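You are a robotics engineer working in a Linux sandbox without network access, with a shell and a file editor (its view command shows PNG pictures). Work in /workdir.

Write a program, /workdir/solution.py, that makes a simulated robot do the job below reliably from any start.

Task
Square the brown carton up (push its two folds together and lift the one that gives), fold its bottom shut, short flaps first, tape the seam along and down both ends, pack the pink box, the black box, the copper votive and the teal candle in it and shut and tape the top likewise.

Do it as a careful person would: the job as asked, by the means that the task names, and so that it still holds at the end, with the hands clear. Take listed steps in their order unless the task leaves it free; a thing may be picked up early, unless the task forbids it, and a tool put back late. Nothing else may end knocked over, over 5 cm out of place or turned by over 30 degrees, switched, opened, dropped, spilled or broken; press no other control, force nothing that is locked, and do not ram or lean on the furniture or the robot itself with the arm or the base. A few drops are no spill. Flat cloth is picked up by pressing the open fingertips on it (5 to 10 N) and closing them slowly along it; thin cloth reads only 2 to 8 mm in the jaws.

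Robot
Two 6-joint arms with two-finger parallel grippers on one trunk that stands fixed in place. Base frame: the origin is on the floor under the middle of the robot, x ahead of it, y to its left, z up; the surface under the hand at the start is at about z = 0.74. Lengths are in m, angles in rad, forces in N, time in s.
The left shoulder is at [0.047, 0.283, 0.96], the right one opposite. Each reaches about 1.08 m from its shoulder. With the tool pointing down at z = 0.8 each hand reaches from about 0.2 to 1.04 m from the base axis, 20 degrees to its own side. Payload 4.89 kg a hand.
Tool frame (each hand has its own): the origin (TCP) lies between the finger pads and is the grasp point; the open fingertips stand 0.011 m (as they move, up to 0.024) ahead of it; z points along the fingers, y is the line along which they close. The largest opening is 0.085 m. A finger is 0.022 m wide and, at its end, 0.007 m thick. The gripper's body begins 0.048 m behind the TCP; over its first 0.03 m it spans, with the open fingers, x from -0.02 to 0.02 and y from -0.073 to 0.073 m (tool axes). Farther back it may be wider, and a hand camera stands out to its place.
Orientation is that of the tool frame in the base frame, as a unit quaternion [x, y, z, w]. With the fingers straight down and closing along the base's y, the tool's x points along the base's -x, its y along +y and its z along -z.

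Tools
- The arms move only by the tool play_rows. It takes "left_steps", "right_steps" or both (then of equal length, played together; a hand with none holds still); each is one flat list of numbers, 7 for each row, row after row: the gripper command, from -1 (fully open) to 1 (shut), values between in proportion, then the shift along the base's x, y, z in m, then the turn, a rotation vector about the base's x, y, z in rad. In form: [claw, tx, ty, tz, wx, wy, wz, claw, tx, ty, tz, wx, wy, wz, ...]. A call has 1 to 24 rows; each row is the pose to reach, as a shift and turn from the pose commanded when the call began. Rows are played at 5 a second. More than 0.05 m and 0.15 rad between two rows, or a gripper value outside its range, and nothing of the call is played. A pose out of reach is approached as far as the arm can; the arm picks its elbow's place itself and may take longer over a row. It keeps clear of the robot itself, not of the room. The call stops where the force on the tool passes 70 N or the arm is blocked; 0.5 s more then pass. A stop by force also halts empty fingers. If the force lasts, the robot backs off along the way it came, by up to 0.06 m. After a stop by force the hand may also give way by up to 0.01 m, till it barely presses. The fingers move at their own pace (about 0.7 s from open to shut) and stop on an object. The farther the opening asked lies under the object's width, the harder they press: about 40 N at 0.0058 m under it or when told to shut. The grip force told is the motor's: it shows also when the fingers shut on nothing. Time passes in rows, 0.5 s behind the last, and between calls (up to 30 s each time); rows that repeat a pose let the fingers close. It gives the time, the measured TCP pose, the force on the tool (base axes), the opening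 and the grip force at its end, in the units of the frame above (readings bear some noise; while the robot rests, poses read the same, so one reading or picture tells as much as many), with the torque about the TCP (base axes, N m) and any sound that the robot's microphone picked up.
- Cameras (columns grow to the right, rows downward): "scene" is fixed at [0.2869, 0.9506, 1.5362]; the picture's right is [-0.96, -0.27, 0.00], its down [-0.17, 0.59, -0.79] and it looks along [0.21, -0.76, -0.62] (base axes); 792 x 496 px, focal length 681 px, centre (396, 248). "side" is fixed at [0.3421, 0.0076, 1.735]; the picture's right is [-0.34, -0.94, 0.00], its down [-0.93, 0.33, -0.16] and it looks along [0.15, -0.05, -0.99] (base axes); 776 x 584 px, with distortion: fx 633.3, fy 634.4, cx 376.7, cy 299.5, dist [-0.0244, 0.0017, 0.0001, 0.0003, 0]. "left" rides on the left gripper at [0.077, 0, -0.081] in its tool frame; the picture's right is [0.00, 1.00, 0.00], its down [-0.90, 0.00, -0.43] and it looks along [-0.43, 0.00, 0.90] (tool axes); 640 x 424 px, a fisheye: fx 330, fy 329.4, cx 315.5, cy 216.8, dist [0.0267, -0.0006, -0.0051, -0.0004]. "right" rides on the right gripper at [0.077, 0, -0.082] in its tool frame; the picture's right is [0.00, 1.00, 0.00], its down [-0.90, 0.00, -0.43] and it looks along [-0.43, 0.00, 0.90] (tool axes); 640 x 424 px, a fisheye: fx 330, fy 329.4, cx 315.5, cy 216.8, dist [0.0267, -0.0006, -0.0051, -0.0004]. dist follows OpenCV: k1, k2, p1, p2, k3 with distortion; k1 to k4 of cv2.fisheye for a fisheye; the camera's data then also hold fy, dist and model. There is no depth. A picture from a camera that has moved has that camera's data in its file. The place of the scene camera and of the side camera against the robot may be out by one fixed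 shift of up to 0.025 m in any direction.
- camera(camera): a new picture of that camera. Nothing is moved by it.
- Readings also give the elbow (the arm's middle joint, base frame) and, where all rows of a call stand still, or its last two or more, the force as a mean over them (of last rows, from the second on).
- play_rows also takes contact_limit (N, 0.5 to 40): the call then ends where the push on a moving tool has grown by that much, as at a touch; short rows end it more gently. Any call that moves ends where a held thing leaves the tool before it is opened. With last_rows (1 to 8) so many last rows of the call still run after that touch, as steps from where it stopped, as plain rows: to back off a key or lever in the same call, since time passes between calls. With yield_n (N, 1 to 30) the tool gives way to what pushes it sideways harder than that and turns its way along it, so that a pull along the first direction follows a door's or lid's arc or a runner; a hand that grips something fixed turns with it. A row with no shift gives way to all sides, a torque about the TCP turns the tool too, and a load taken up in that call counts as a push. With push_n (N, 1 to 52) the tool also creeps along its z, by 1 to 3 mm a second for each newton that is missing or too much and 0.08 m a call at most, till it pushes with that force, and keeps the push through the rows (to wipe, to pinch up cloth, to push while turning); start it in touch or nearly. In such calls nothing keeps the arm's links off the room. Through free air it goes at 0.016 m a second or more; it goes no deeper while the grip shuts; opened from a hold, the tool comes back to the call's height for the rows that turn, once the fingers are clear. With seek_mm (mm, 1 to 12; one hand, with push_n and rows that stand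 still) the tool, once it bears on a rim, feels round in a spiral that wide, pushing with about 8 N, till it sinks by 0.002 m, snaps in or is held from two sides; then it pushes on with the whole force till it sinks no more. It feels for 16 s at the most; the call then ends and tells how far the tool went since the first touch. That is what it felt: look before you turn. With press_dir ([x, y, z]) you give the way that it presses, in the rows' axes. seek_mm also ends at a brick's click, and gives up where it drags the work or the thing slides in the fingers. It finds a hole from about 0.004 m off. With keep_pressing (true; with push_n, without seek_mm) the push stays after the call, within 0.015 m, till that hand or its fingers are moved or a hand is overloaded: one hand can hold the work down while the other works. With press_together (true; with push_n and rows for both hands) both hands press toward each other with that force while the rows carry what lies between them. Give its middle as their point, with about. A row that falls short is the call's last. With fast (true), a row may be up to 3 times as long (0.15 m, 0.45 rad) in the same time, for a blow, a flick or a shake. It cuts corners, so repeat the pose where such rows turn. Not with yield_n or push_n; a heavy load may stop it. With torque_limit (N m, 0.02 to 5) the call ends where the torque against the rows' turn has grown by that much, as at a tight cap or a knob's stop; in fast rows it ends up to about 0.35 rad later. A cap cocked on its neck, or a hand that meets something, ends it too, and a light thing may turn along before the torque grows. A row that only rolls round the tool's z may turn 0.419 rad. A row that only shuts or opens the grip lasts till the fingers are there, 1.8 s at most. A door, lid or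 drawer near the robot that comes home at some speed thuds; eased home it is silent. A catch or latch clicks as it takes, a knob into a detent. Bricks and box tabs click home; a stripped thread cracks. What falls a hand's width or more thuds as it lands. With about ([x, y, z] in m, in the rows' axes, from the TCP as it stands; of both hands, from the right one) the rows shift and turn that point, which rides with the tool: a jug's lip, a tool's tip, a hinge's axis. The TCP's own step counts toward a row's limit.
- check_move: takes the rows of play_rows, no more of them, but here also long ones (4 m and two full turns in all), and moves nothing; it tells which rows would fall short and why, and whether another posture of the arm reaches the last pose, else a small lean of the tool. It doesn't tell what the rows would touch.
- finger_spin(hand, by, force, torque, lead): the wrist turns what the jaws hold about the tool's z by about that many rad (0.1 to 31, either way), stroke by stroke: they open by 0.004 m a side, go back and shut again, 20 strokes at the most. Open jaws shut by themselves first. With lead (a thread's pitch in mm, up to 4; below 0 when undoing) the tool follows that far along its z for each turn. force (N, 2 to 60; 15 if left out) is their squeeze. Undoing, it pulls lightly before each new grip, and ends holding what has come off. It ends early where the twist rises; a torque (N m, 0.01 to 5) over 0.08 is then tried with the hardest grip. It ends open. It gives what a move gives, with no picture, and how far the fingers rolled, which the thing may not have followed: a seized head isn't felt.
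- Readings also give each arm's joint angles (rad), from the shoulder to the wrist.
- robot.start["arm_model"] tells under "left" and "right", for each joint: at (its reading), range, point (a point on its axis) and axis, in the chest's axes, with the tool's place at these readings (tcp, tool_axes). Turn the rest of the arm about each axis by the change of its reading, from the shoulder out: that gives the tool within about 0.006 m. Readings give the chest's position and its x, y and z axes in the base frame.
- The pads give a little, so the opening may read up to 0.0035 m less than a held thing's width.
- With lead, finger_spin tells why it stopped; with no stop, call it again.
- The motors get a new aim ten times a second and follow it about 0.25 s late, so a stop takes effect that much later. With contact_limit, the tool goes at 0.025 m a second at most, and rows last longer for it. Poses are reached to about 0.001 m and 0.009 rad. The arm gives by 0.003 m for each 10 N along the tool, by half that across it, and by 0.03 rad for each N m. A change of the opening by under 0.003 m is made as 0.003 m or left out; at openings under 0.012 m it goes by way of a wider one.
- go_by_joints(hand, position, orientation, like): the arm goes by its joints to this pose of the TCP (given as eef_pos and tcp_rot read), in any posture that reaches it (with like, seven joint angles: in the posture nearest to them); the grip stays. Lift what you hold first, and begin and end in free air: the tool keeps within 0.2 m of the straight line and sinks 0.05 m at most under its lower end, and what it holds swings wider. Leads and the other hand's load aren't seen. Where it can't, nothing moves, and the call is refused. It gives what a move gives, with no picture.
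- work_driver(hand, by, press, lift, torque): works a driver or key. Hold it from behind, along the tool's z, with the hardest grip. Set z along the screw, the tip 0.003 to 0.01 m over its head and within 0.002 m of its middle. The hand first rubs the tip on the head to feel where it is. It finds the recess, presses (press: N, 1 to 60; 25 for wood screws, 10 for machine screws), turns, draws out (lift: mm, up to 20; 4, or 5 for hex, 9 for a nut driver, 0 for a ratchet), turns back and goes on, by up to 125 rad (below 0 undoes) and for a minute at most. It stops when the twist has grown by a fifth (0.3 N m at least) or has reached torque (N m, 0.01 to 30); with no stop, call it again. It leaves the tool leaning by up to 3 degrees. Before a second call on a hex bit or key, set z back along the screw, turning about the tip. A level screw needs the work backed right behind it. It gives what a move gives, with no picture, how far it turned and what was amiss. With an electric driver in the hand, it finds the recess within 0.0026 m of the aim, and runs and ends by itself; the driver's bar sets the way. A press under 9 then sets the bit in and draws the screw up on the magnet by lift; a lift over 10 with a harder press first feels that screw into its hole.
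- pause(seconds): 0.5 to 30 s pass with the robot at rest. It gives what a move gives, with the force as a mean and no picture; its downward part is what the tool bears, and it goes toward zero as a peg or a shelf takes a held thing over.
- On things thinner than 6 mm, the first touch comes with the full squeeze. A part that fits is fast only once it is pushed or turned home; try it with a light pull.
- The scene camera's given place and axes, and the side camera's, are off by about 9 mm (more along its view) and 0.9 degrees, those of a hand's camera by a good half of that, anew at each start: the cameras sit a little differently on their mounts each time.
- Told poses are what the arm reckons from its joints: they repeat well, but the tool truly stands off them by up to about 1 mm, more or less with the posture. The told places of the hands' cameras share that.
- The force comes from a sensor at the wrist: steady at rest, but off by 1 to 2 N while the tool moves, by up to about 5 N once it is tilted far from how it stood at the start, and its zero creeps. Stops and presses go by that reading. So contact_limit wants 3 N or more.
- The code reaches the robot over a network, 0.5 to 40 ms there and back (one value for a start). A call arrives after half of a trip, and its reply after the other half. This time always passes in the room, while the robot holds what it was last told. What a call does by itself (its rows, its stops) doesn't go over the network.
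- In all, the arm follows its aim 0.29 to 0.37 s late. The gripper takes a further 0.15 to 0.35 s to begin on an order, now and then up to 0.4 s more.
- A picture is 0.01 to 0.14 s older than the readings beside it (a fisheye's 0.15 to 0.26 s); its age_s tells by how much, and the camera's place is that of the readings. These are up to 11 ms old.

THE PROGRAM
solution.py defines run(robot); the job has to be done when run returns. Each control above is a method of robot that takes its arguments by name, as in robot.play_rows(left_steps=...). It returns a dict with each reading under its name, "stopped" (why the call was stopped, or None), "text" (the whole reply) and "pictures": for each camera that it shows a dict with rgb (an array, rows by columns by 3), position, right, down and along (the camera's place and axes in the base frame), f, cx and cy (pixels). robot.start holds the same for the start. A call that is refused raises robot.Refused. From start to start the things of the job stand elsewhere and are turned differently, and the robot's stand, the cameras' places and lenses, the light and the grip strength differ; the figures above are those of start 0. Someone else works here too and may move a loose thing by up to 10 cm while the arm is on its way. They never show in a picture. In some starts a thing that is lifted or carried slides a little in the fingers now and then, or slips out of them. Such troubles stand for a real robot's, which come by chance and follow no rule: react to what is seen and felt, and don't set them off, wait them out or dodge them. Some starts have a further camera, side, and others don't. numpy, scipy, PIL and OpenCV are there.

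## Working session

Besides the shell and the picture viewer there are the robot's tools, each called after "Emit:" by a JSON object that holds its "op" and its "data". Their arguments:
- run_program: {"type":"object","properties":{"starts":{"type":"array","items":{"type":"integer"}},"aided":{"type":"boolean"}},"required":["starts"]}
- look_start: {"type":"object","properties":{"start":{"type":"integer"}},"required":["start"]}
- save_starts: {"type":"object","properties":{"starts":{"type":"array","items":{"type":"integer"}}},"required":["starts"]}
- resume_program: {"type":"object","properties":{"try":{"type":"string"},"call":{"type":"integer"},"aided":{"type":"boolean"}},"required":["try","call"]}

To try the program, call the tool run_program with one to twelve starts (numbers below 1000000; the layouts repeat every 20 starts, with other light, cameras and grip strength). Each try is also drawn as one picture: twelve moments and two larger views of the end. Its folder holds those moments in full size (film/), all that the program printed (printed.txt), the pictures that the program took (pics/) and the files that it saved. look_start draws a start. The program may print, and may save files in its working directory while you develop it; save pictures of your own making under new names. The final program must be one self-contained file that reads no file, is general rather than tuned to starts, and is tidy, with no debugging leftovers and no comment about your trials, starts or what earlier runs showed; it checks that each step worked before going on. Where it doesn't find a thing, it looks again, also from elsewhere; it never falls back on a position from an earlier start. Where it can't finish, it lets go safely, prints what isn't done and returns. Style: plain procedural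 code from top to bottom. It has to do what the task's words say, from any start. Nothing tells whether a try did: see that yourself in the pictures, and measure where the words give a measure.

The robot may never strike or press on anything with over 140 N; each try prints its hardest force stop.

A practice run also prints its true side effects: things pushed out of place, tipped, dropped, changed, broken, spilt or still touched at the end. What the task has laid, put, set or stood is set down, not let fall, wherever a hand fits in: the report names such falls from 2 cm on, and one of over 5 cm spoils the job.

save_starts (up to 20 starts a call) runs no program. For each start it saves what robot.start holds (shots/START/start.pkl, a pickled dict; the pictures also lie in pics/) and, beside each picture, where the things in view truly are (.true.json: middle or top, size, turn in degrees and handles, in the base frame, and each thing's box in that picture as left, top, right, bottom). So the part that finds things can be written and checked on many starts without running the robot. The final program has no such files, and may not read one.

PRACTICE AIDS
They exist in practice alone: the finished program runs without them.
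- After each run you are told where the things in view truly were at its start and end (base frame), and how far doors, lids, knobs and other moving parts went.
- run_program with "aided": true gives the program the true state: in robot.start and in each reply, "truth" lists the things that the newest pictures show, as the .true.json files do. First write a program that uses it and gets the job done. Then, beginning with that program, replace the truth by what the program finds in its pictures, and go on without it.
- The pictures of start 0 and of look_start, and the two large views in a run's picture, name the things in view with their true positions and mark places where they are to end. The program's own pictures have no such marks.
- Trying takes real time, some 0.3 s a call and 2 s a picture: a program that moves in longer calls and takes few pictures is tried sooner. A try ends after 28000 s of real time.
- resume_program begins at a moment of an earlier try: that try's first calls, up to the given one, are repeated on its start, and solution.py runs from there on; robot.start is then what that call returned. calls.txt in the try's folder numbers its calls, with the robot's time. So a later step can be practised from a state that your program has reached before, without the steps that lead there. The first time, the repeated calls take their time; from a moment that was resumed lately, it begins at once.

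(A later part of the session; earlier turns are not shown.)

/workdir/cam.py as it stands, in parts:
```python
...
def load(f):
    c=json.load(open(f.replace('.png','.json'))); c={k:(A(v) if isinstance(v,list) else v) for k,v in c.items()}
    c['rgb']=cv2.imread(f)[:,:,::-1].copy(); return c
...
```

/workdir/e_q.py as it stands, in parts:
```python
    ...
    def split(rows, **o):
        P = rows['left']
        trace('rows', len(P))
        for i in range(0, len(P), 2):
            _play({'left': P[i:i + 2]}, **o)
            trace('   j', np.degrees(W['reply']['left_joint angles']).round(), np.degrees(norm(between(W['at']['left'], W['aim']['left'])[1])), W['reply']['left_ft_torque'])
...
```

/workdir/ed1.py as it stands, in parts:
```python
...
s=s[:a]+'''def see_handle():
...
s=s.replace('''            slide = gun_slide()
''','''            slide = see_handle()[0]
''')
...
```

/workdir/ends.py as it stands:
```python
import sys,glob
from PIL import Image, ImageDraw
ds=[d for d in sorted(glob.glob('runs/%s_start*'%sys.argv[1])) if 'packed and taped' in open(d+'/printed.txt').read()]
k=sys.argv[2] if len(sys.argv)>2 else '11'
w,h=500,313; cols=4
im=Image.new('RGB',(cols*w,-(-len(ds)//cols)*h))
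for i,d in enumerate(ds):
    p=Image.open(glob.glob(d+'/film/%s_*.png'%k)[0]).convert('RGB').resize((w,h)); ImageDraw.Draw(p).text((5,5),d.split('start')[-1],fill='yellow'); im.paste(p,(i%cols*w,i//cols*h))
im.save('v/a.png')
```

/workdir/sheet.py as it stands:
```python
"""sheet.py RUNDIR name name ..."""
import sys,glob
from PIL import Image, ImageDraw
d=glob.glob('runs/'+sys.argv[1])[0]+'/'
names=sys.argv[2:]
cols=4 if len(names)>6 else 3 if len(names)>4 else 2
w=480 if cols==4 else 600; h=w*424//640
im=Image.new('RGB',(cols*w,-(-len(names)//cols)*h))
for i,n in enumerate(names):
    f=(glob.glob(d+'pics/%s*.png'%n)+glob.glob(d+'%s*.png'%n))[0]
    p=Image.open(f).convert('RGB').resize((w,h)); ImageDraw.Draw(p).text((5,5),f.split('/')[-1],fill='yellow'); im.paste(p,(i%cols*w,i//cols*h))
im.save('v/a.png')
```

View /workdir/v/a.png

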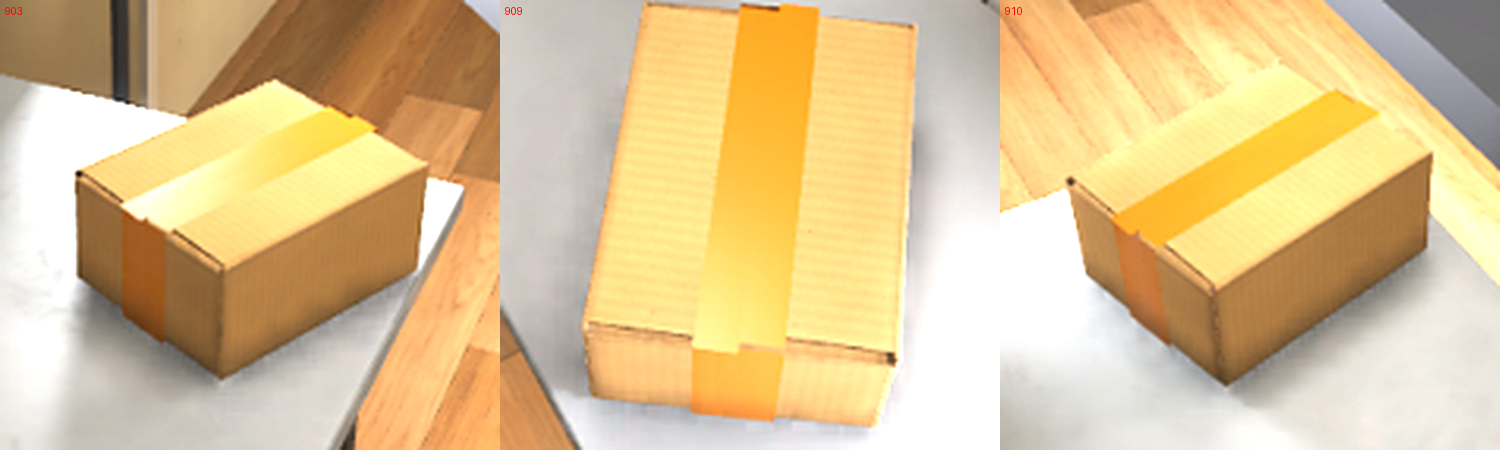

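Emit:
{"op": "run_program", "data": {"starts": [912,913,914,915,916,917,918,919]}}

```text
start 912: the program ran to its end; ended at 828 s after 359 calls; force stops 0; side effects: none; picture: runs/088_start912/film.png
truly, at the start (base frame, m): brown carton middle [0.471, 0.255, 0.742], turned -66.0 degrees; pink box middle [0.632, -0.01, 0.763], turned 23.0 degrees; brown carton inside top [0.431, 0.237, 0.823], turned -66.0 degrees; black box middle [0.755, 0.015, 0.757], turned 38.0 degrees; copper votive middle [0.46, -0.088, 0.771], turned 180.0 degrees; teal candle middle [0.609, -0.108, 0.773], turned -73.0 degrees; brown carton back bottom flap middle [0.452, 0.071, 0.751], turned to 0.0 degrees (shut 90.0, open 0.0); brown carton back wall middle [0.536, 0.108, 0.751], turned to 178.0 degrees (shut 90.0, open 0.0); brown carton back top flap middle [0.62, 0.145, 0.751], turned to 0.0 degrees (shut 90.0, open 0.0); brown carton left top flap middle [0.541, 0.313, 0.748], turned to 0.0 degrees (shut 90.0, open 0.0); video lamp switch middle [0.8, -0.352, 1.033], slid to 0.008 (shut 0.0, open 0.008); brown carton left wall middle [0.461, 0.278, 0.748], turned to 2.0 degrees (shut 90.0, open 0.0); red tape gun middle [0.61, 0.554, 0.769], turned 8.0 degrees; brown carton front top flap middle [0.555, 0.291, 0.742], turned to 0.0 degrees (shut 90.0, open 0.0); brown carton left bottom flap middle [0.381, 0.242, 0.748], turned to 0.0 degrees (shut 90.0, open 0.0); brown carton front bottom flap middle [0.388, 0.218, 0.742], turned to 0.0 degrees (shut 90.0, open 0.0)
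truly, at the end (base frame, m): brown carton middle [0.511, 0.133, 0.792], turned 15.0 degrees; pink box middle [0.564, 0.093, 0.77], turned 106.0 degrees; brown carton inside top [0.533, 0.054, 0.748], turned 15.0 degrees; black box middle [0.511, 0.016, 0.764], turned 106.0 degrees; copper votive middle [0.587, 0.019, 0.778], turned 78.0 degrees; teal candle middle [0.488, 0.09, 0.78], turned 18.0 degrees; brown carton front top flap middle [0.522, 0.094, 0.843], turned to 90.2 degrees (shut 90.0, open 0.0); brown carton back top flap middle [0.55, 0.016, 0.843], turned to 90.2 degrees (shut 90.0, open 0.0); brown carton left top flap middle [0.472, 0.039, 0.839], turned to 89.9 degrees (shut 90.0, open 0.0); brown carton right top flap middle [0.6, 0.071, 0.839], turned to 89.9 degrees (shut 90.0, open 0.0); brown carton back wall middle [0.561, -0.023, 0.792], turned to 92.4 degrees (shut 90.0, open 0.0); brown carton left wall middle [0.433, 0.027, 0.792], turned to 87.6 degrees (shut 90.0, open 0.0); brown carton right wall middle [0.639, 0.083, 0.792], turned to 87.6 degrees (shut 90.0, open 0.0); brown carton left bottom flap middle [0.472, 0.039, 0.745], turned to 89.7 degrees (shut 90.0, open 0.0); brown carton front bottom flap middle [0.522, 0.094, 0.742], turned to 90.0 degrees (shut 90.0, open 0.0); brown carton back bottom flap middle [0.55, 0.016, 0.742], turned to 90.0 degrees (shut 90.0, open 0.0)
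truly, parts that move: brown carton back bottom flap turns from 90 (shut) to 0 (open) degrees: 0 at the start, 0 to 90.3 on the way, 90 at the end; brown carton back wall turns from 90 (shut) to 0 (open) degrees: 178 at the start, 45 to 178 on the way, 92.4 at the end; brown carton back top flap turns from 90 (shut) to 0 (open) degrees: 0 at the start, -45.1 to 90.3 on the way, 90.2 at the end; brown carton left top flap turns from 90 (shut) to 0 (open) degrees: 0 at the start, -48 to 90.3 on the way, 89.9 at the end; video lamp switch slides from 0 (shut) to 8 (open) mm: 8 at the start, 8 to 8 on the way, 8 at the end; brown carton left wall turns from 90 (shut) to 0 (open) degrees: 2 at the start, 2 to 135 on the way, 87.6 at the end; brown carton front top flap turns from 90 (shut) to 0 (open) degrees: 0 at the start, -45.7 to 90.3 on the way, 90.2 at the end; brown carton left bottom flap turns from 90 (shut) to 0 (open) degrees: 0 at the start, -0.6 to 92 on the way, 89.7 at the end
The carton is set up, packed and taped.

start 913: the program ran to its end; ended at 741 s after 328 calls; force stops 0; side effects: none; picture: runs/088_start913/film.png
truly, at the start (base frame, m): brown carton middle [0.435, 0.209, 0.742], turned -98.0 degrees; pink box middle [0.363, -0.145, 0.763], turned 100.0 degrees; brown carton inside top [0.391, 0.216, 0.823], turned -98.0 degrees; black box middle [0.456, -0.171, 0.757], turned 153.0 degrees; copper votive middle [0.282, -0.101, 0.771], turned 170.0 degrees; teal candle middle [0.646, -0.05, 0.773], turned 29.0 degrees; red tape gun middle [0.517, 0.424, 0.769], turned -1.0 degrees; brown carton left wall middle [0.438, 0.234, 0.748], turned to 2.0 degrees (shut 90.0, open 0.0); brown carton left top flap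 middle [0.525, 0.222, 0.748], turned to 0.0 degrees (shut 90.0, open 0.0); brown carton front top flap middle [0.525, 0.196, 0.742], turned to 0.0 degrees (shut 90.0, open 0.0); brown carton left bottom flap middle [0.352, 0.247, 0.748], turned to 0.0 degrees (shut 90.0, open 0.0); brown carton front bottom flap middle [0.344, 0.223, 0.742], turned to 0.0 degrees (shut 90.0, open 0.0); brown carton back top flap middle [0.502, 0.038, 0.751], turned to 0.0 degrees (shut 90.0, open 0.0); brown carton right top flap middle [0.494, 0.014, 0.745], turned to -0.0 degrees (shut 90.0, open 0.0); brown carton right wall middle [0.408, 0.026, 0.745], turned to 2.0 degrees (shut 90.0, open 0.0); brown carton back wall middle [0.412, 0.051, 0.751], turned to 178.0 degrees (shut 90.0, open 0.0)
truly, at the end (base frame, m): brown carton middle [0.455, 0.107, 0.792], turned 17.0 degrees; pink box middle [0.509, 0.067, 0.77], turned 107.0 degrees; brown carton inside top [0.479, 0.028, 0.748], turned 17.0 degrees; black box middle [0.459, -0.011, 0.764], turned 107.0 degrees; copper votive middle [0.533, -0.006, 0.778], turned 64.0 degrees; teal candle middle [0.432, 0.065, 0.78], turned -74.0 degrees; brown carton front top flap middle [0.467, 0.068, 0.843], turned to 90.1 degrees (shut 90.0, open 0.0); brown carton left top flap middle [0.418, 0.012, 0.839], turned to 89.9 degrees (shut 90.0, open 0.0); brown carton back top flap middle [0.497, -0.009, 0.843], turned to 90.2 degrees (shut 90.0, open 0.0); brown carton right top flap middle [0.546, 0.047, 0.839], turned to 89.9 degrees (shut 90.0, open 0.0); brown carton left wall middle [0.38, -0.002, 0.792], turned to 87.6 degrees (shut 90.0, open 0.0); brown carton back wall middle [0.508, -0.048, 0.792], turned to 92.4 degrees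 (shut 90.0, open 0.0); brown carton right wall middle [0.584, 0.06, 0.792], turned to 87.6 degrees (shut 90.0, open 0.0); brown carton left bottom flap middle [0.418, 0.012, 0.745], turned to 89.7 degrees (shut 90.0, open 0.0); brown carton front bottom flap middle [0.467, 0.068, 0.742], turned to 90.0 degrees (shut 90.0, open 0.0); brown carton back bottom flap middle [0.497, -0.009, 0.742], turned to 90.0 degrees (shut 90.0, open 0.0)
truly, parts that move: brown carton left wall turns from 90 (shut) to 0 (open) degrees: 2 at the start, 2 to 135 on the way, 87.6 at the end; brown carton left top flap turns from 90 (shut) to 0 (open) degrees: 0 at the start, -45 to 90.9 on the way, 89.9 at the end; brown carton front top flap turns from 90 (shut) to 0 (open) degrees: 0 at the start, -48.3 to 90.3 on the way, 90.1 at the end; brown carton left bottom flap turns from 90 (shut) to 0 (open) degrees: 0 at the start, -0.2 to 92.2 on the way, 89.7 at the end; brown carton front bottom flap turns from 90 (shut) to 0 (open) degrees: 0 at the start, 0 to 90.3 on the way, 90 at the end; brown carton back top flap turns from 90 (shut) to 0 (open) degrees: 0 at the start, -40.8 to 90.2 on the way, 90.2 at the end; brown carton right top flap turns from 90 (shut) to 0 (open) degrees: -0 at the start, -46.2 to 90 on the way, 89.9 at the end; brown carton right wall turns from 90 (shut) to 0 (open) degrees: 2 at the start, 2 to 135 on the way, 87.6 at the end
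The carton is set up, packed and taped.

start 914: the program ran to its end; ended at 722 s after 313 calls; force stops 0; side effects: none; picture: runs/088_start914/film.png
truly, at the start (base frame, m): brown carton middle [0.675, 0.117, 0.742], turned -135.0 degrees; pink box middle [0.568, -0.214, 0.763], turned -57.0 degrees; brown carton inside top [0.644, 0.148, 0.823], turned -135.0 degrees; black box middle [0.488, -0.14, 0.757], turned 107.0 degrees; copper votive middle [0.32, -0.065, 0.771], turned 135.0 degrees; teal candle middle [0.359, 0.041, 0.773], turned 142.0 degrees; brown carton left bottom flap middle [0.631, 0.196, 0.748], turned to 0.0 degrees (shut 90.0, open 0.0); brown carton back top flap middle [0.627, -0.061, 0.751], turned to 0.0 degrees (shut 90.0, open 0.0); brown carton front bottom flap middle [0.611, 0.181, 0.742], turned to 0.0 degrees (shut 90.0, open 0.0); carton leaflet middle [0.858, -0.18, 0.873], turned -135.0 degrees; brown carton left wall middle [0.693, 0.134, 0.748], turned to 2.0 degrees (shut 90.0, open 0.0); brown carton back wall middle [0.562, 0.003, 0.751], turned to 178.0 degrees (shut 90.0, open 0.0); red tape gun middle [0.829, 0.265, 0.769], turned -35.0 degrees; brown carton back bottom flap middle [0.498, 0.068, 0.751], turned to 0.0 degrees (shut 90.0, open 0.0); brown carton left top flap middle [0.755, 0.072, 0.748], turned to 0.0 degrees (shut 90.0, open 0.0); brown carton right bottom flap middle [0.483, 0.048, 0.745], turned to -0.0 degrees (shut 90.0, open 0.0)
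truly, at the end (base frame, m): brown carton middle [0.521, 0.163, 0.792], turned 18.0 degrees; pink box middle [0.574, 0.128, 0.77], turned 109.0 degrees; brown carton inside top [0.547, 0.086, 0.748], turned 18.0 degrees; black box middle [0.527, 0.047, 0.764], turned 109.0 degrees; copper votive middle [0.602, 0.056, 0.778], turned 33.0 degrees; teal candle middle [0.499, 0.12, 0.78], turned -154.0 degrees; brown carton front top flap middle [0.534, 0.125, 0.843], turned to 90.2 degrees (shut 90.0, open 0.0); brown carton left top flap middle [0.487, 0.068, 0.839], turned to 89.9 degrees (shut 90.0, open 0.0); brown carton back top flap middle [0.566, 0.049, 0.843], turned to 90.2 degrees (shut 90.0, open 0.0); brown carton right top flap middle [0.613, 0.106, 0.839], turned to 89.9 degrees (shut 90.0, open 0.0); brown carton left wall middle [0.449, 0.053, 0.792], turned to 87.7 degrees (shut 90.0, open 0.0); brown carton back wall middle [0.579, 0.01, 0.792], turned to 92.3 degrees (shut 90.0, open 0.0); brown carton right wall middle [0.652, 0.12, 0.792], turned to 87.7 degrees (shut 90.0, open 0.0); brown carton left bottom flap middle [0.487, 0.068, 0.745], turned to 89.7 degrees (shut 90.0, open 0.0); brown carton front bottom flap middle [0.534, 0.125, 0.742], turned to 90.0 degrees (shut 90.0, open 0.0); brown carton back bottom flap middle [0.566, 0.049, 0.742], turned to 90.0 degrees (shut 90.0, open 0.0)
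truly, parts that move: brown carton left bottom flap turns from 90 (shut) to 0 (open) degrees: 0 at the start, 0 to 92.6 on the way, 89.7 at the end; brown carton back top flap turns from 90 (shut) to 0 (open) degrees: 0 at the start, -47.2 to 90.3 on the way, 90.2 at the end; brown carton front bottom flap turns from 90 (shut) to 0 (open) degrees: 0 at the start, 0 to 90.3 on the way, 90 at the end; brown carton left wall turns from 90 (shut) to 0 (open) degrees: 2 at the start, 2 to 135 on the way, 87.7 at the end; brown carton back wall turns from 90 (shut) to 0 (open) degrees: 178 at the start, 45 to 178 on the way, 92.3 at the end; brown carton back bottom flap turns from 90 (shut) to 0 (open) degrees: 0 at the start, 0 to 90.3 on the way, 90 at the end; brown carton left top flap turns from 90 (shut) to 0 (open) degrees: 0 at the start, -45.3 to 90.4 on the way, 89.9 at the end; brown carton right bottom flap turns from 90 (shut) to 0 (open) degrees: -0 at the start, -0.3 to 93.4 on the way, 89.7 at the end
The carton is set up, packed and taped.

start 915: the program ran to its end; ended at 915 s after 406 calls; force stops 0; side effects: none; picture: runs/088_start915/film.png
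truly, at the start (base frame, m): brown carton middle [0.403, 0.229, 0.742], turned -91.0 degrees; pink box middle [0.578, -0.094, 0.763], turned -27.0 degrees; brown carton inside top [0.358, 0.23, 0.823], turned -91.0 degrees; black box middle [0.695, -0.196, 0.757], turned 104.0 degrees; copper votive middle [0.32, -0.105, 0.771], turned 125.0 degrees; teal candle middle [0.37, -0.248, 0.773], turned 125.0 degrees; red tape gun middle [0.52, 0.464, 0.769], turned 17.0 degrees; brown carton left top flap middle [0.49, 0.253, 0.748], turned to 0.0 degrees (shut 90.0, open 0.0); brown carton front top flap middle [0.494, 0.228, 0.742], turned to 0.0 degrees (shut 90.0, open 0.0); brown carton left wall middle [0.403, 0.254, 0.748], turned to 2.0 degrees (shut 90.0, open 0.0); carton leaflet middle [0.794, 0.087, 0.873], turned -80.0 degrees; brown carton left bottom flap middle [0.316, 0.255, 0.748], turned to 0.0 degrees (shut 90.0, open 0.0); brown carton right top flap middle [0.488, 0.043, 0.745], turned to -0.0 degrees (shut 90.0, open 0.0); brown carton back top flap middle [0.492, 0.068, 0.751], turned to 0.0 degrees (shut 90.0, open 0.0); brown carton front bottom flap middle [0.311, 0.23, 0.742], turned to 0.0 degrees (shut 90.0, open 0.0); brown carton right wall middle [0.4, 0.044, 0.745], turned to 2.0 degrees (shut 90.0, open 0.0)
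truly, at the end (base frame, m): brown carton middle [0.391, 0.063, 0.792], turned 9.0 degrees; pink box middle [0.44, 0.016, 0.77], turned 100.0 degrees; brown carton inside top [0.404, -0.018, 0.748], turned 9.0 degrees; black box middle [0.379, -0.054, 0.764], turned 100.0 degrees; copper votive middle [0.454, -0.058, 0.778], turned -35.0 degrees; teal candle middle [0.364, 0.023, 0.78], turned -134.0 degrees; brown carton front top flap middle [0.398, 0.023, 0.843], turned to 90.2 degrees (shut 90.0, open 0.0); brown carton back top flap middle [0.417, -0.057, 0.843], turned to 90.2 degrees (shut 90.0, open 0.0); brown carton left top flap middle [0.342, -0.027, 0.839], turned to 89.9 degrees (shut 90.0, open 0.0); brown carton right top flap middle [0.473, -0.008, 0.839], turned to 89.9 degrees (shut 90.0, open 0.0); brown carton back wall middle [0.424, -0.098, 0.792], turned to 92.3 degrees (shut 90.0, open 0.0); brown carton left wall middle [0.302, -0.035, 0.792], turned to 87.7 degrees (shut 90.0, open 0.0); brown carton right wall middle [0.513, 0.0, 0.792], turned to 87.7 degrees (shut 90.0, open 0.0); brown carton left bottom flap middle [0.342, -0.027, 0.745], turned to 89.7 degrees (shut 90.0, open 0.0); brown carton front bottom flap middle [0.398, 0.023, 0.742], turned to 90.0 degrees (shut 90.0, open 0.0); brown carton back bottom flap middle [0.417, -0.057, 0.742], turned to 90.0 degrees (shut 90.0, open 0.0)
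truly, parts that move: brown carton left top flap turns from 90 (shut) to 0 (open) degrees: 0 at the start, -44.9 to 90.3 on the way, 89.9 at the end; brown carton front top flap turns from 90 (shut) to 0 (open) degrees: 0 at the start, -46.8 to 90.3 on the way, 90.2 at the end; brown carton left wall turns from 90 (shut) to 0 (open) degrees: 2 at the start, 2 to 135 on the way, 87.7 at the end; brown carton left bottom flap turns from 90 (shut) to 0 (open) degrees: 0 at the start, -0.9 to 91.5 on the way, 89.7 at the end; brown carton right top flap turns from 90 (shut) to 0 (open) degrees: -0 at the start, -46.9 to 90 on the way, 89.9 at the end; brown carton back top flap turns from 90 (shut) to 0 (open) degrees: 0 at the start, -44.3 to 90.3 on the way, 90.2 at the end; brown carton front bottom flap turns from 90 (shut) to 0 (open) degrees: 0 at the start, 0 to 90.3 on the way, 90 at the end; brown carton right wall turns from 90 (shut) to 0 (open) degrees: 2 at the start, 2 to 90 on the way, 87.7 at the end
The carton is set up, packed and taped.

start 916: the program ran to its end; ended at 740 s after 334 calls; force stops 0; side effects: none; picture: runs/088_start916/film.png
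truly, at the start (base frame, m): brown carton middle [0.325, 0.148, 0.742], turned -88.0 degrees; pink box middle [0.375, -0.142, 0.763], turned 1.0 degrees; brown carton inside top [0.28, 0.146, 0.823], turned -88.0 degrees; black box middle [0.619, -0.202, 0.757], turned 116.0 degrees; copper votive middle [0.273, -0.183, 0.771], turned 13.0 degrees; teal candle middle [0.407, -0.251, 0.773], turned -139.0 degrees; video lamp switch middle [0.65, -0.502, 1.033], slid to 0.008 (shut 0.0, open 0.008); carton leaflet middle [0.711, 0.165, 0.873], turned -83.0 degrees; red tape gun middle [0.41, 0.378, 0.769], turned 9.0 degrees; video lamp middle [0.591, -0.6, 0.513], turned 90.0 degrees; brown carton left top flap middle [0.411, 0.176, 0.748], turned to 0.0 degrees (shut 90.0, open 0.0); brown carton front top flap middle [0.416, 0.151, 0.742], turned to 0.0 degrees (shut 90.0, open 0.0); brown carton right top flap middle [0.419, -0.034, 0.745], turned to -0.0 degrees (shut 90.0, open 0.0); brown carton left wall middle [0.324, 0.173, 0.748], turned to 2.0 degrees (shut 90.0, open 0.0); brown carton back top flap middle [0.422, -0.009, 0.751], turned to 0.0 degrees (shut 90.0, open 0.0)
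truly, at the end (base frame, m): brown carton middle [0.377, 0.061, 0.792], turned 14.0 degrees; pink box middle [0.429, 0.018, 0.77], turned -75.0 degrees; brown carton inside top [0.397, -0.019, 0.748], turned 14.0 degrees; black box middle [0.375, -0.056, 0.764], turned 105.0 degrees; copper votive middle [0.45, -0.054, 0.778], turned -62.0 degrees; teal candle middle [0.354, 0.018, 0.78], turned -33.0 degrees; brown carton front top flap middle [0.387, 0.021, 0.843], turned to 90.2 degrees (shut 90.0, open 0.0); brown carton back top flap middle [0.413, -0.057, 0.843], turned to 90.2 degrees (shut 90.0, open 0.0); brown carton left top flap middle [0.336, -0.033, 0.839], turned to 89.9 degrees (shut 90.0, open 0.0); brown carton right top flap middle [0.465, -0.003, 0.839], turned to 89.9 degrees (shut 90.0, open 0.0); brown carton back wall middle [0.423, -0.096, 0.792], turned to 92.4 degrees (shut 90.0, open 0.0); brown carton left wall middle [0.297, -0.044, 0.792], turned to 87.6 degrees (shut 90.0, open 0.0); brown carton right wall middle [0.504, 0.008, 0.792], turned to 87.6 degrees (shut 90.0, open 0.0); brown carton left bottom flap middle [0.336, -0.033, 0.745], turned to 89.7 degrees (shut 90.0, open 0.0); brown carton front bottom flap middle [0.387, 0.021, 0.742], turned to 90.0 degrees (shut 90.0, open 0.0); brown carton back bottom flap middle [0.413, -0.057, 0.742], turned to 90.0 degrees (shut 90.0, open 0.0)
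truly, parts that move: video lamp switch slides from 0 (shut) to 8 (open) mm: 8 at the start, 8 to 8 on the way, 8 at the end; brown carton left top flap turns from 90 (shut) to 0 (open) degrees: 0 at the start, -45.5 to 90.6 on the way, 89.9 at the end; brown carton front top flap turns from 90 (shut) to 0 (open) degrees: 0 at the start, -45.7 to 90.3 on the way, 90.2 at the end; brown carton right top flap turns from 90 (shut) to 0 (open) degrees: -0 at the start, -45.4 to 90 on the way, 89.9 at the end; brown carton left wall turns from 90 (shut) to 0 (open) degrees: 2 at the start, 2 to 135 on the way, 87.6 at the end; brown carton back top flap turns from 90 (shut) to 0 (open) degrees: 0 at the start, -45.2 to 90.3 on the way, 90.2 at the end; brown carton back wall turns from 90 (shut) to 0 (open) degrees: 178 at the start, 45 to 178 on the way, 92.4 at the end; brown carton back bottom flap turns from 90 (shut) to 0 (open) degrees: 0 at the start, 0 to 90.3 on the way, 90 at the end
The carton is set up, packed and taped.

start 917: the program ran to its end; ended at 710 s after 321 calls; force stops 0; side effects: none; picture: runs/088_start917/film.png
truly, at the start (base frame, m): pink box middle [0.569, -0.149, 0.763], turned -9.0 degrees; brown carton inside top [0.527, 0.182, 0.823], turned -89.0 degrees; black box middle [0.55, -0.246, 0.757], turned -49.0 degrees; copper votive middle [0.395, -0.101, 0.771], turned 59.0 degrees; teal candle middle [0.367, -0.264, 0.773], turned 177.0 degrees; red tape gun middle [0.547, 0.402, 0.769], turned 5.0 degrees; brown carton left wall middle [0.571, 0.209, 0.748], turned to 2.0 degrees (shut 90.0, open 0.0); brown carton left top flap middle [0.659, 0.21, 0.748], turned to 0.0 degrees (shut 90.0, open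 0.0); brown carton front top flap middle [0.663, 0.185, 0.742], turned to 0.0 degrees (shut 90.0, open 0.0); brown carton left bottom flap middle [0.484, 0.207, 0.748], turned to 0.0 degrees (shut 90.0, open 0.0); brown carton front bottom flap middle [0.48, 0.181, 0.742], turned to 0.0 degrees (shut 90.0, open 0.0); brown carton right bottom flap middle [0.488, -0.003, 0.745], turned to -0.0 degrees (shut 90.0, open 0.0); brown carton right wall middle [0.576, -0.002, 0.745], turned to 2.0 degrees (shut 90.0, open 0.0); video lamp switch middle [0.75, -0.502, 1.033], slid to 0.008 (shut 0.0, open 0.008); brown carton back bottom flap middle [0.484, 0.022, 0.751], turned to 0.0 degrees (shut 90.0, open 0.0); brown carton back wall middle [0.575, 0.024, 0.751], turned to 178.0 degrees (shut 90.0, open 0.0)
truly, at the end (base frame, m): brown carton middle [0.5, 0.139, 0.792], turned 19.0 degrees; pink box middle [0.555, 0.103, 0.77], turned 110.0 degrees; brown carton inside top [0.527, 0.062, 0.748], turned 19.0 degrees; black box middle [0.508, 0.023, 0.764], turned -70.0 degrees; copper votive middle [0.583, 0.032, 0.778], turned -41.0 degrees; teal candle middle [0.48, 0.096, 0.78], turned -73.0 degrees; brown carton front top flap middle [0.514, 0.1, 0.843], turned to 90.2 degrees (shut 90.0, open 0.0); brown carton left top flap middle [0.467, 0.042, 0.839], turned to 89.9 degrees (shut 90.0, open 0.0); brown carton back top flap middle [0.547, 0.025, 0.843], turned to 90.2 degrees (shut 90.0, open 0.0); brown carton right top flap middle [0.593, 0.083, 0.839], turned to 89.9 degrees (shut 90.0, open 0.0); brown carton left wall middle [0.429, 0.027, 0.792], turned to 87.7 degrees (shut 90.0, open 0.0); brown carton back wall middle [0.56, -0.014, 0.792], turned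 to 92.3 degrees (shut 90.0, open 0.0); brown carton right wall middle [0.631, 0.098, 0.792], turned to 87.7 degrees (shut 90.0, open 0.0); brown carton left bottom flap middle [0.467, 0.042, 0.745], turned to 89.7 degrees (shut 90.0, open 0.0); brown carton front bottom flap middle [0.514, 0.1, 0.742], turned to 90.0 degrees (shut 90.0, open 0.0); brown carton back bottom flap middle [0.547, 0.025, 0.742], turned to 90.0 degrees (shut 90.0, open 0.0)
truly, parts that move: brown carton left wall turns from 90 (shut) to 0 (open) degrees: 2 at the start, 2 to 135 on the way, 87.7 at the end; brown carton left top flap turns from 90 (shut) to 0 (open) degrees: 0 at the start, -45.8 to 90 on the way, 89.9 at the end; brown carton front top flap turns from 90 (shut) to 0 (open) degrees: 0 at the start, -45.5 to 90.3 on the way, 90.2 at the end; brown carton left bottom flap turns from 90 (shut) to 0 (open) degrees: 0 at the start, 0 to 92.9 on the way, 89.7 at the end; brown carton front bottom flap turns from 90 (shut) to 0 (open) degrees: 0 at the start, 0 to 90.3 on the way, 90 at the end; brown carton right bottom flap turns from 90 (shut) to 0 (open) degrees: -0 at the start, -0.6 to 93.6 on the way, 89.7 at the end; brown carton right wall turns from 90 (shut) to 0 (open) degrees: 2 at the start, 2 to 135 on the way, 87.7 at the end; video lamp switch slides from 0 (shut) to 8 (open) mm: 8 at the start, 8 to 8 on the way, 8 at the end
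The carton is set up, packed and taped.

start 918: the program ran to its end; ended at 719 s after 315 calls; force stops 0; side effects: none; picture: runs/088_start918/film.png
truly, at the start (base frame, m): brown carton middle [0.44, 0.158, 0.742], turned -69.0 degrees; pink box middle [0.475, -0.168, 0.763], turned -79.0 degrees; brown carton inside top [0.399, 0.142, 0.823], turned -69.0 degrees; black box middle [0.586, -0.229, 0.757], turned -179.0 degrees; copper votive middle [0.335, -0.186, 0.771], turned -73.0 degrees; teal candle middle [0.393, -0.284, 0.773], turned 137.0 degrees; brown carton left top flap middle [0.513, 0.213, 0.748], turned to 0.0 degrees (shut 90.0, open 0.0); red tape gun middle [0.553, 0.401, 0.769], turned -13.0 degrees; brown carton front top flap middle [0.525, 0.191, 0.742], turned to 0.0 degrees (shut 90.0, open 0.0); brown carton left wall middle [0.431, 0.182, 0.748], turned to 2.0 degrees (shut 90.0, open 0.0); brown carton back top flap middle [0.583, 0.042, 0.751], turned to 0.0 degrees (shut 90.0, open 0.0); carton leaflet middle [0.828, 0.025, 0.873], turned -82.0 degrees; brown carton right top flap middle [0.588, 0.017, 0.745], turned to -0.0 degrees (shut 90.0, open 0.0); brown carton back wall middle [0.498, 0.009, 0.751], turned to 178.0 degrees (shut 90.0, open 0.0); brown carton right wall middle [0.507, -0.014, 0.745], turned to 2.0 degrees (shut 90.0, open 0.0); brown carton left bottom flap middle [0.35, 0.151, 0.748], turned to 0.0 degrees (shut 90.0, open 0.0)
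truly, at the end (base frame, m): brown carton middle [0.454, 0.103, 0.792], turned 15.0 degrees; pink box middle [0.507, 0.062, 0.77], turned 105.0 degrees; brown carton inside top [0.475, 0.024, 0.748], turned 15.0 degrees; black box middle [0.454, -0.013, 0.764], turned 105.0 degrees; copper votive middle [0.529, -0.011, 0.778], turned -162.0 degrees; teal candle middle [0.431, 0.062, 0.78], turned -117.0 degrees; brown carton front top flap middle [0.465, 0.064, 0.843], turned to 90.2 degrees (shut 90.0, open 0.0); brown carton back top flap middle [0.492, -0.014, 0.843], turned to 90.2 degrees (shut 90.0, open 0.0); brown carton left top flap middle [0.414, 0.01, 0.839], turned to 89.9 degrees (shut 90.0, open 0.0); brown carton right top flap middle [0.543, 0.04, 0.839], turned to 89.9 degrees (shut 90.0, open 0.0); brown carton back wall middle [0.502, -0.053, 0.792], turned to 92.3 degrees (shut 90.0, open 0.0); brown carton left wall middle [0.375, -0.002, 0.792], turned to 87.7 degrees (shut 90.0, open 0.0); brown carton right wall middle [0.581, 0.052, 0.792], turned to 87.7 degrees (shut 90.0, open 0.0); brown carton front bottom flap middle [0.465, 0.064, 0.742], turned to 90.0 degrees (shut 90.0, open 0.0); brown carton left bottom flap middle [0.414, 0.01, 0.745], turned to 89.7 degrees (shut 90.0, open 0.0); brown carton back bottom flap middle [0.492, -0.014, 0.742], turned to 90.0 degrees (shut 90.0, open 0.0)
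truly, parts that move: brown carton left top flap turns from 90 (shut) to 0 (open) degrees: 0 at the start, -48.1 to 90 on the way, 89.9 at the end; brown carton front top flap turns from 90 (shut) to 0 (open) degrees: 0 at the start, -45.7 to 90.3 on the way, 90.2 at the end; brown carton left wall turns from 90 (shut) to 0 (open) degrees: 2 at the start, 2 to 135 on the way, 87.7 at the end; brown carton back top flap turns from 90 (shut) to 0 (open) degrees: 0 at the start, -44.5 to 90.3 on the way, 90.2 at the end; brown carton right top flap turns from 90 (shut) to 0 (open) degrees: -0 at the start, -42.4 to 90 on the way, 89.9 at the end; brown carton back wall turns from 90 (shut) to 0 (open) degrees: 178 at the start, 45 to 178 on the way, 92.3 at the end; brown carton right wall turns from 90 (shut) to 0 (open) degrees: 2 at the start, 2 to 90.3 on the way, 87.7 at the end; brown carton left bottom flap turns from 90 (shut) to 0 (open) degrees: 0 at the start, -0.6 to 92.2 on the way, 89.7 at the end
The carton is set up, packed and taped.

start 919: the program ran to its end; ended at 908 s after 403 calls; force stops 0; side effects: none; picture: runs/088_start919/film.png
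truly, at the start (base frame, m): brown carton middle [0.451, 0.196, 0.742], turned -104.0 degrees; pink box middle [0.318, -0.22, 0.763], turned -24.0 degrees; brown carton inside top [0.408, 0.207, 0.823], turned -104.0 degrees; black box middle [0.38, -0.109, 0.757], turned 137.0 degrees; copper votive middle [0.465, -0.112, 0.771], turned 2.0 degrees; teal candle middle [0.546, -0.142, 0.773], turned -37.0 degrees; carton leaflet middle [0.736, 0.15, 0.873], turned -82.0 degrees; brown carton back top flap middle [0.5, 0.019, 0.751], turned to 0.0 degrees (shut 90.0, open 0.0); brown carton left top flap middle [0.542, 0.199, 0.748], turned to 0.0 degrees (shut 90.0, open 0.0); red tape gun middle [0.431, 0.429, 0.769], turned 1.0 degrees; brown carton back wall middle [0.412, 0.041, 0.751], turned to 178.0 degrees (shut 90.0, open 0.0); brown carton front top flap middle [0.54, 0.174, 0.742], turned to 0.0 degrees (shut 90.0, open 0.0); brown carton left wall middle [0.457, 0.221, 0.748], turned to 2.0 degrees (shut 90.0, open 0.0); brown carton right bottom flap middle [0.321, 0.039, 0.745], turned to -0.0 degrees (shut 90.0, open 0.0); brown carton left bottom flap middle [0.373, 0.242, 0.748], turned to 0.0 degrees (shut 90.0, open 0.0); brown carton back bottom flap middle [0.323, 0.064, 0.751], turned to 0.0 degrees (shut 90.0, open 0.0)
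truly, at the end (base frame, m): brown carton middle [0.407, 0.07, 0.792], turned 14.0 degrees; pink box middle [0.459, 0.03, 0.77], turned 104.0 degrees; brown carton inside top [0.427, -0.009, 0.748], turned 14.0 degrees; black box middle [0.403, -0.045, 0.764], turned -76.0 degrees; copper votive middle [0.48, -0.045, 0.778], turned -45.0 degrees; teal candle middle [0.382, 0.031, 0.78], turned -114.0 degrees; brown carton front top flap middle [0.417, 0.031, 0.843], turned to 90.2 degrees (shut 90.0, open 0.0); brown carton back top flap middle [0.442, -0.047, 0.843], turned to 90.2 degrees (shut 90.0, open 0.0); brown carton left top flap middle [0.365, -0.022, 0.839], turned to 89.9 degrees (shut 90.0, open 0.0); brown carton right top flap middle [0.494, 0.006, 0.839], turned to 89.9 degrees (shut 90.0, open 0.0); brown carton back wall middle [0.452, -0.087, 0.792], turned to 92.4 degrees (shut 90.0, open 0.0); brown carton left wall middle [0.326, -0.034, 0.792], turned to 87.6 degrees (shut 90.0, open 0.0); brown carton right wall middle [0.534, 0.017, 0.792], turned to 87.6 degrees (shut 90.0, open 0.0); brown carton left bottom flap middle [0.365, -0.022, 0.745], turned to 89.7 degrees (shut 90.0, open 0.0); brown carton front bottom flap middle [0.417, 0.031, 0.742], turned to 90.0 degrees (shut 90.0, open 0.0); brown carton back bottom flap middle [0.442, -0.047, 0.742], turned to 90.0 degrees (shut 90.0, open 0.0)
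truly, parts that move: brown carton back top flap turns from 90 (shut) to 0 (open) degrees: 0 at the start, -47 to 90.3 on the way, 90.2 at the end; brown carton left top flap turns from 90 (shut) to 0 (open) degrees: 0 at the start, -49.2 to 90.9 on the way, 89.9 at the end; brown carton back wall turns from 90 (shut) to 0 (open) degrees: 178 at the start, 45 to 178 on the way, 92.4 at the end; brown carton front top flap turns from 90 (shut) to 0 (open) degrees: 0 at the start, -43 to 90.3 on the way, 90.2 at the end; brown carton left wall turns from 90 (shut) to 0 (open) degrees: 2 at the start, 2 to 135 on the way, 87.6 at the end; brown carton right bottom flap turns from 90 (shut) to 0 (open) degrees: -0 at the start, -0.1 to 94 on the way, 89.7 at the end; brown carton left bottom flap turns from 90 (shut) to 0 (open) degrees: 0 at the start, -0.3 to 93.2 on the way, 89.7 at the end; brown carton back bottom flap turns from 90 (shut) to 0 (open) degrees: 0 at the start, 0 to 90.3 on the way, 90 at the end
The carton is set up, packed and taped.
```

```bash
cd /workdir && python3 ends.py 088 && cmp solution.py final_087.py && cmp solution.py runs/088_start919/solution.py && python3 - <<'EOF'
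import glob,json
import numpy as np
for d in sorted(glob.glob('runs/08[78]_start*')):
    c=[l.split() for l in open(d+'/calls.txt')]; t=[float(x[1]) for x in c if x[3]=='camera']
    fs=[f for f in sorted(glob.glob(d+'/pics/*.json')) if '/000_' not in f and 'true' not in f]
    out=[]
    for f,tt in zip(fs,t):
        p=json.load(open(f)); h=f.split('_')[-1][0]; P=p['position']
        if P[2]<1.03 and tt>20: out.append('%s%s@%d(%d,%d)'%(h,f.split('/')[-1][:3],tt,P[0]*100,P[1]*100))
    print(d[-3:],len(c),len(fs),len(t),'low pics: L',sum(o[0]=='l' for o in out),'R',sum(o[0]=='r' for o in out), ' '.join(out) if d[-3:] in('915','919','917') else '')
EOF
```

```text
900 343 59 59 low pics: L 8 R 9 
901 341 56 56 low pics: L 9 R 13 
902 324 51 51 low pics: L 8 R 9 
903 361 56 56 low pics: L 8 R 12 
904 250 55 55 low pics: L 7 R 10 
905 350 57 57 low pics: L 9 R 12 
906 367 57 57 low pics: L 9 R 14 
907 337 55 55 low pics: L 10 R 9 
908 362 60 60 low pics: L 9 R 13 
909 381 59 59 low pics: L 9 R 16 
910 345 55 55 low pics: L 9 R 12 
911 364 60 60 low pics: L 9 R 13 
912 359 59 59 low pics: L 8 R 13 
913 328 53 53 low pics: L 9 R 10 
914 313 49 49 low pics: L 8 R 9 
915 406 68 68 low pics: L 9 R 19 r018@49(50,-5) r028@62(50,-5) r042@87(23,-15) l055@112(32,26) r056@112(32,3) l066@128(42,39) r067@128(47,-2) l084@166(17,12) r085@166(19,-8) l126@252(35,39) l190@365(37,40) l200@384(34,22) r201@384(44,-24) l213@408(39,24) r214@408(44,-23) r238@460(58,-23) r251@490(71,-27) r266@523(66,-9) r276@545(61,-15) r288@578(21,-23) r297@591(20,-20) r303@606(33,-27) r314@628(37,-26) r328@650(37,-26) r334@659(38,-26) r346@693(27,-24) l386@788(35,39) l447@902(37,40)
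916 334 53 53 low pics: L 9 R 10 
917 321 49 49 low pics: L 8 R 9 r018@48(48,-13) l031@71(56,39) r032@71(57,-3) l051@107(29,14) r052@107(29,-7) l095@190(36,36) l161@298(39,37) l171@316(40,27) r172@316(58,-17) l184@341(45,30) r185@341(58,-15) r209@392(57,-11) r224@430(49,-17) r236@461(31,-14) r248@492(27,-26) l288@581(36,36) l357@698(39,37)
918 315 49 49 low pics: L 8 R 9 
919 403 70 70 low pics: L 9 R 15 r018@48(37,-13) r038@83(33,-6) r058@120(24,-18) r081@160(45,-16) l096@191(38,25) r097@191(32,2) l107@206(38,40) r108@206(45,-1) l126@243(14,11) r127@243(17,-9) l166@326(29,40) l229@440(29,40) l240@462(29,6) r241@462(37,-19) l255@495(33,10) r256@495(38,-17) r281@551(24,-27) r303@596(52,-30) r315@630(34,-23) r327@665(54,-22) r335@678(55,-22) r342@688(52,-21) l382@781(28,40) l444@896(29,40)
```

View /workdir/v/a.png

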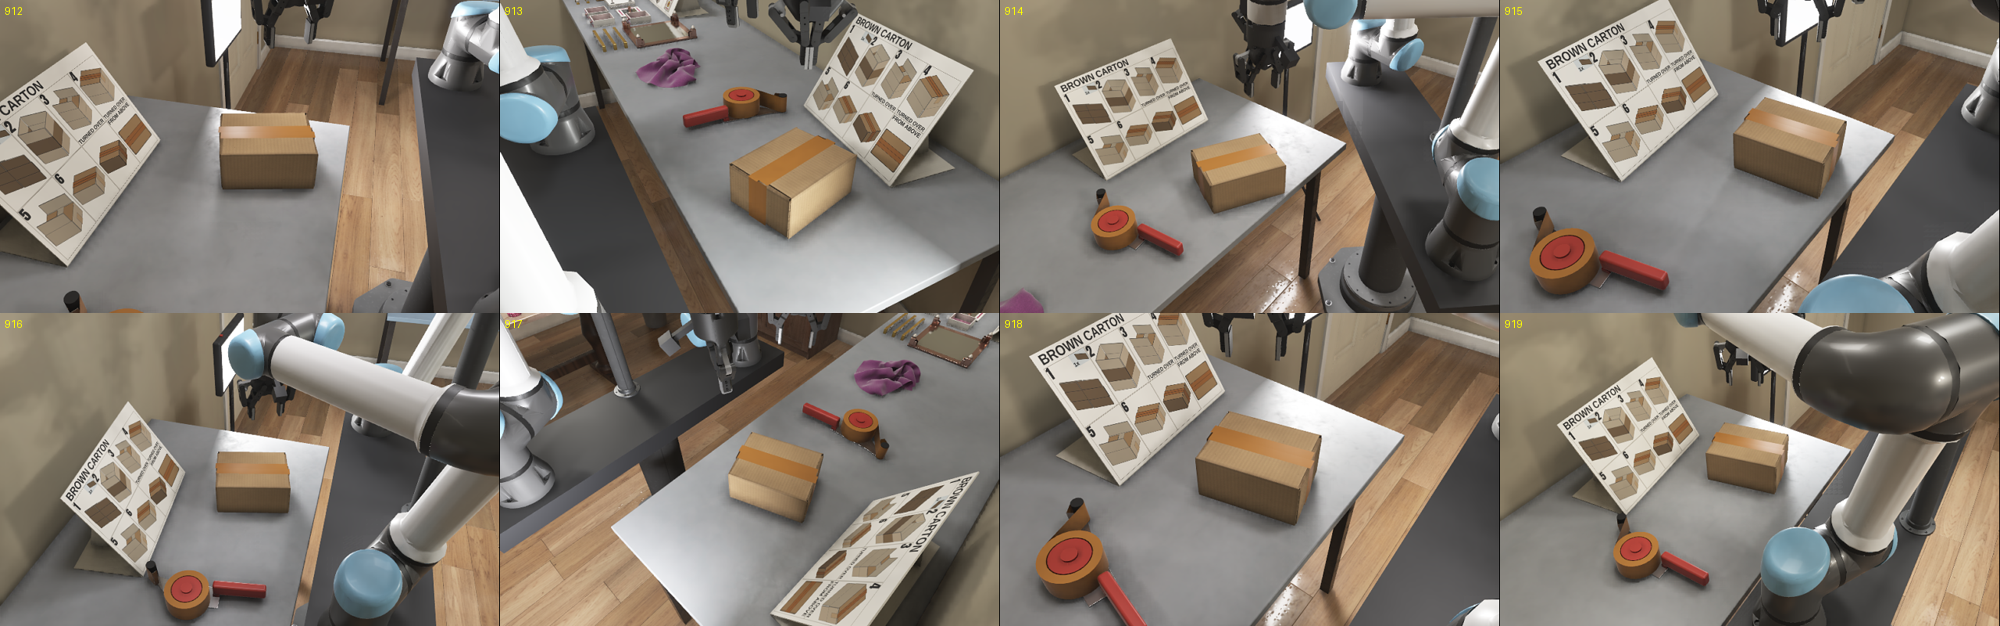

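```bash
cd /workdir && python3 - <<'EOF'
import glob,json
import numpy as np
for d in sorted(glob.glob('runs/08[78]_start*')):
    c=[l.split() for l in open(d+'/calls.txt')]; t=[(float(x[1]),int(x[0])) for x in c if x[3]=='camera']
    fs=[f for f in sorted(glob.glob(d+'/pics/*.json')) if '/000_' not in f and 'true' not in f]
    hs=[f.split('_')[-1][0] for f in fs]; out=[]
    for i,(f,(tt,n)) in enumerate(zip(fs[:-1],t)):
        P=json.load(open(f))['position']
        if hs[i]=='r' and P[2]<1.03 and tt>20 and not (hs[i-1]=='l' and tt-t[i-1][0]<.3): out.append('%s:%d'%(f.split('/')[-1][:3],t[i+1][1]-n-1))
    print(d[-3:],' '.join(out))
EOF
ls runs/088_start915/pics/*.png | xargs -n1 basename | awk -F_ '$1>=260 && $1<=350' | tr '\n' ' '; echo; ls runs/088_start919/pics/*.png | xargs -n1 basename | awk -F_ '$1>=278 && $1<=350' | tr '\n' ' '
python3 sheet.py 088_start915 266 276 288 297 303 314 328 334; cp v/a.png v/b.png; python3 sheet.py 088_start919 281 303 315 327 335 342
```

```text
900 033:9 229:11 243:1 260:10 272:10
901 018:6 027:2 036:9 049:9 244:10 257:10 269:10 281:10
902 018:1 218:11 231:10 243:10 255:10
903 018:9 031:10 068:1 102:27 257:10 269:1 287:10 299:10
904 212:1 227:1 245:10 257:7 265:1
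905 018:11 034:9 233:10 246:7 254:10 267:9 286:10
906 018:11 034:9 048:9 250:10 262:10 274:7 282:1 289:10 301:10
907 018:10 231:10 244:1 261:10 273:10
908 018:9 228:5 234:1 245:9 255:10 268:11 281:1 298:10
909 018:9 031:9 045:9 059:7 068:1 075:9 119:9 284:11 297:10 309:10 321:10
910 018:10 033:9 047:9 246:10 258:11 271:11 284:10
911 018:7 028:9 041:10 085:1 260:10 272:11 286:10 298:10
912 018:5 025:1 033:9 047:9 060:9 249:11 262:2 282:1 299:10
913 018:11 225:10 237:10 249:1 266:10
914 018:10 209:12 224:10 236:10 248:10
915 018:7 028:9 042:9 238:10 251:8 266:9 276:10 288:7 297:1 303:9 314:1 328:1 334:10 346:10
916 018:9 232:11 245:10 257:10 269:10
917 018:9 209:12 224:10 236:10 248:10
918 018:10 213:10 225:10 238:10 250:10
919 018:1 038:1 058:1 081:11 281:1 303:10 315:10 327:7 335:1 342:10
260_right.png 262_right.png 266_right.png 276_right.png 288_right.png 297_right.png 299_right.png 301_right.png 303_right.png 314_right.png 316_right.png 318_right.png 328_right.png 330_right.png 332_right.png 334_right.png 346_right.png 
278_left.png 279_right.png 281_right.png 283_right.png 285_right.png 288_right.png 290_right.png 303_right.png 315_right.png 327_right.png 335_right.png 337_right.png 339_right.png 342_right.png 
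```

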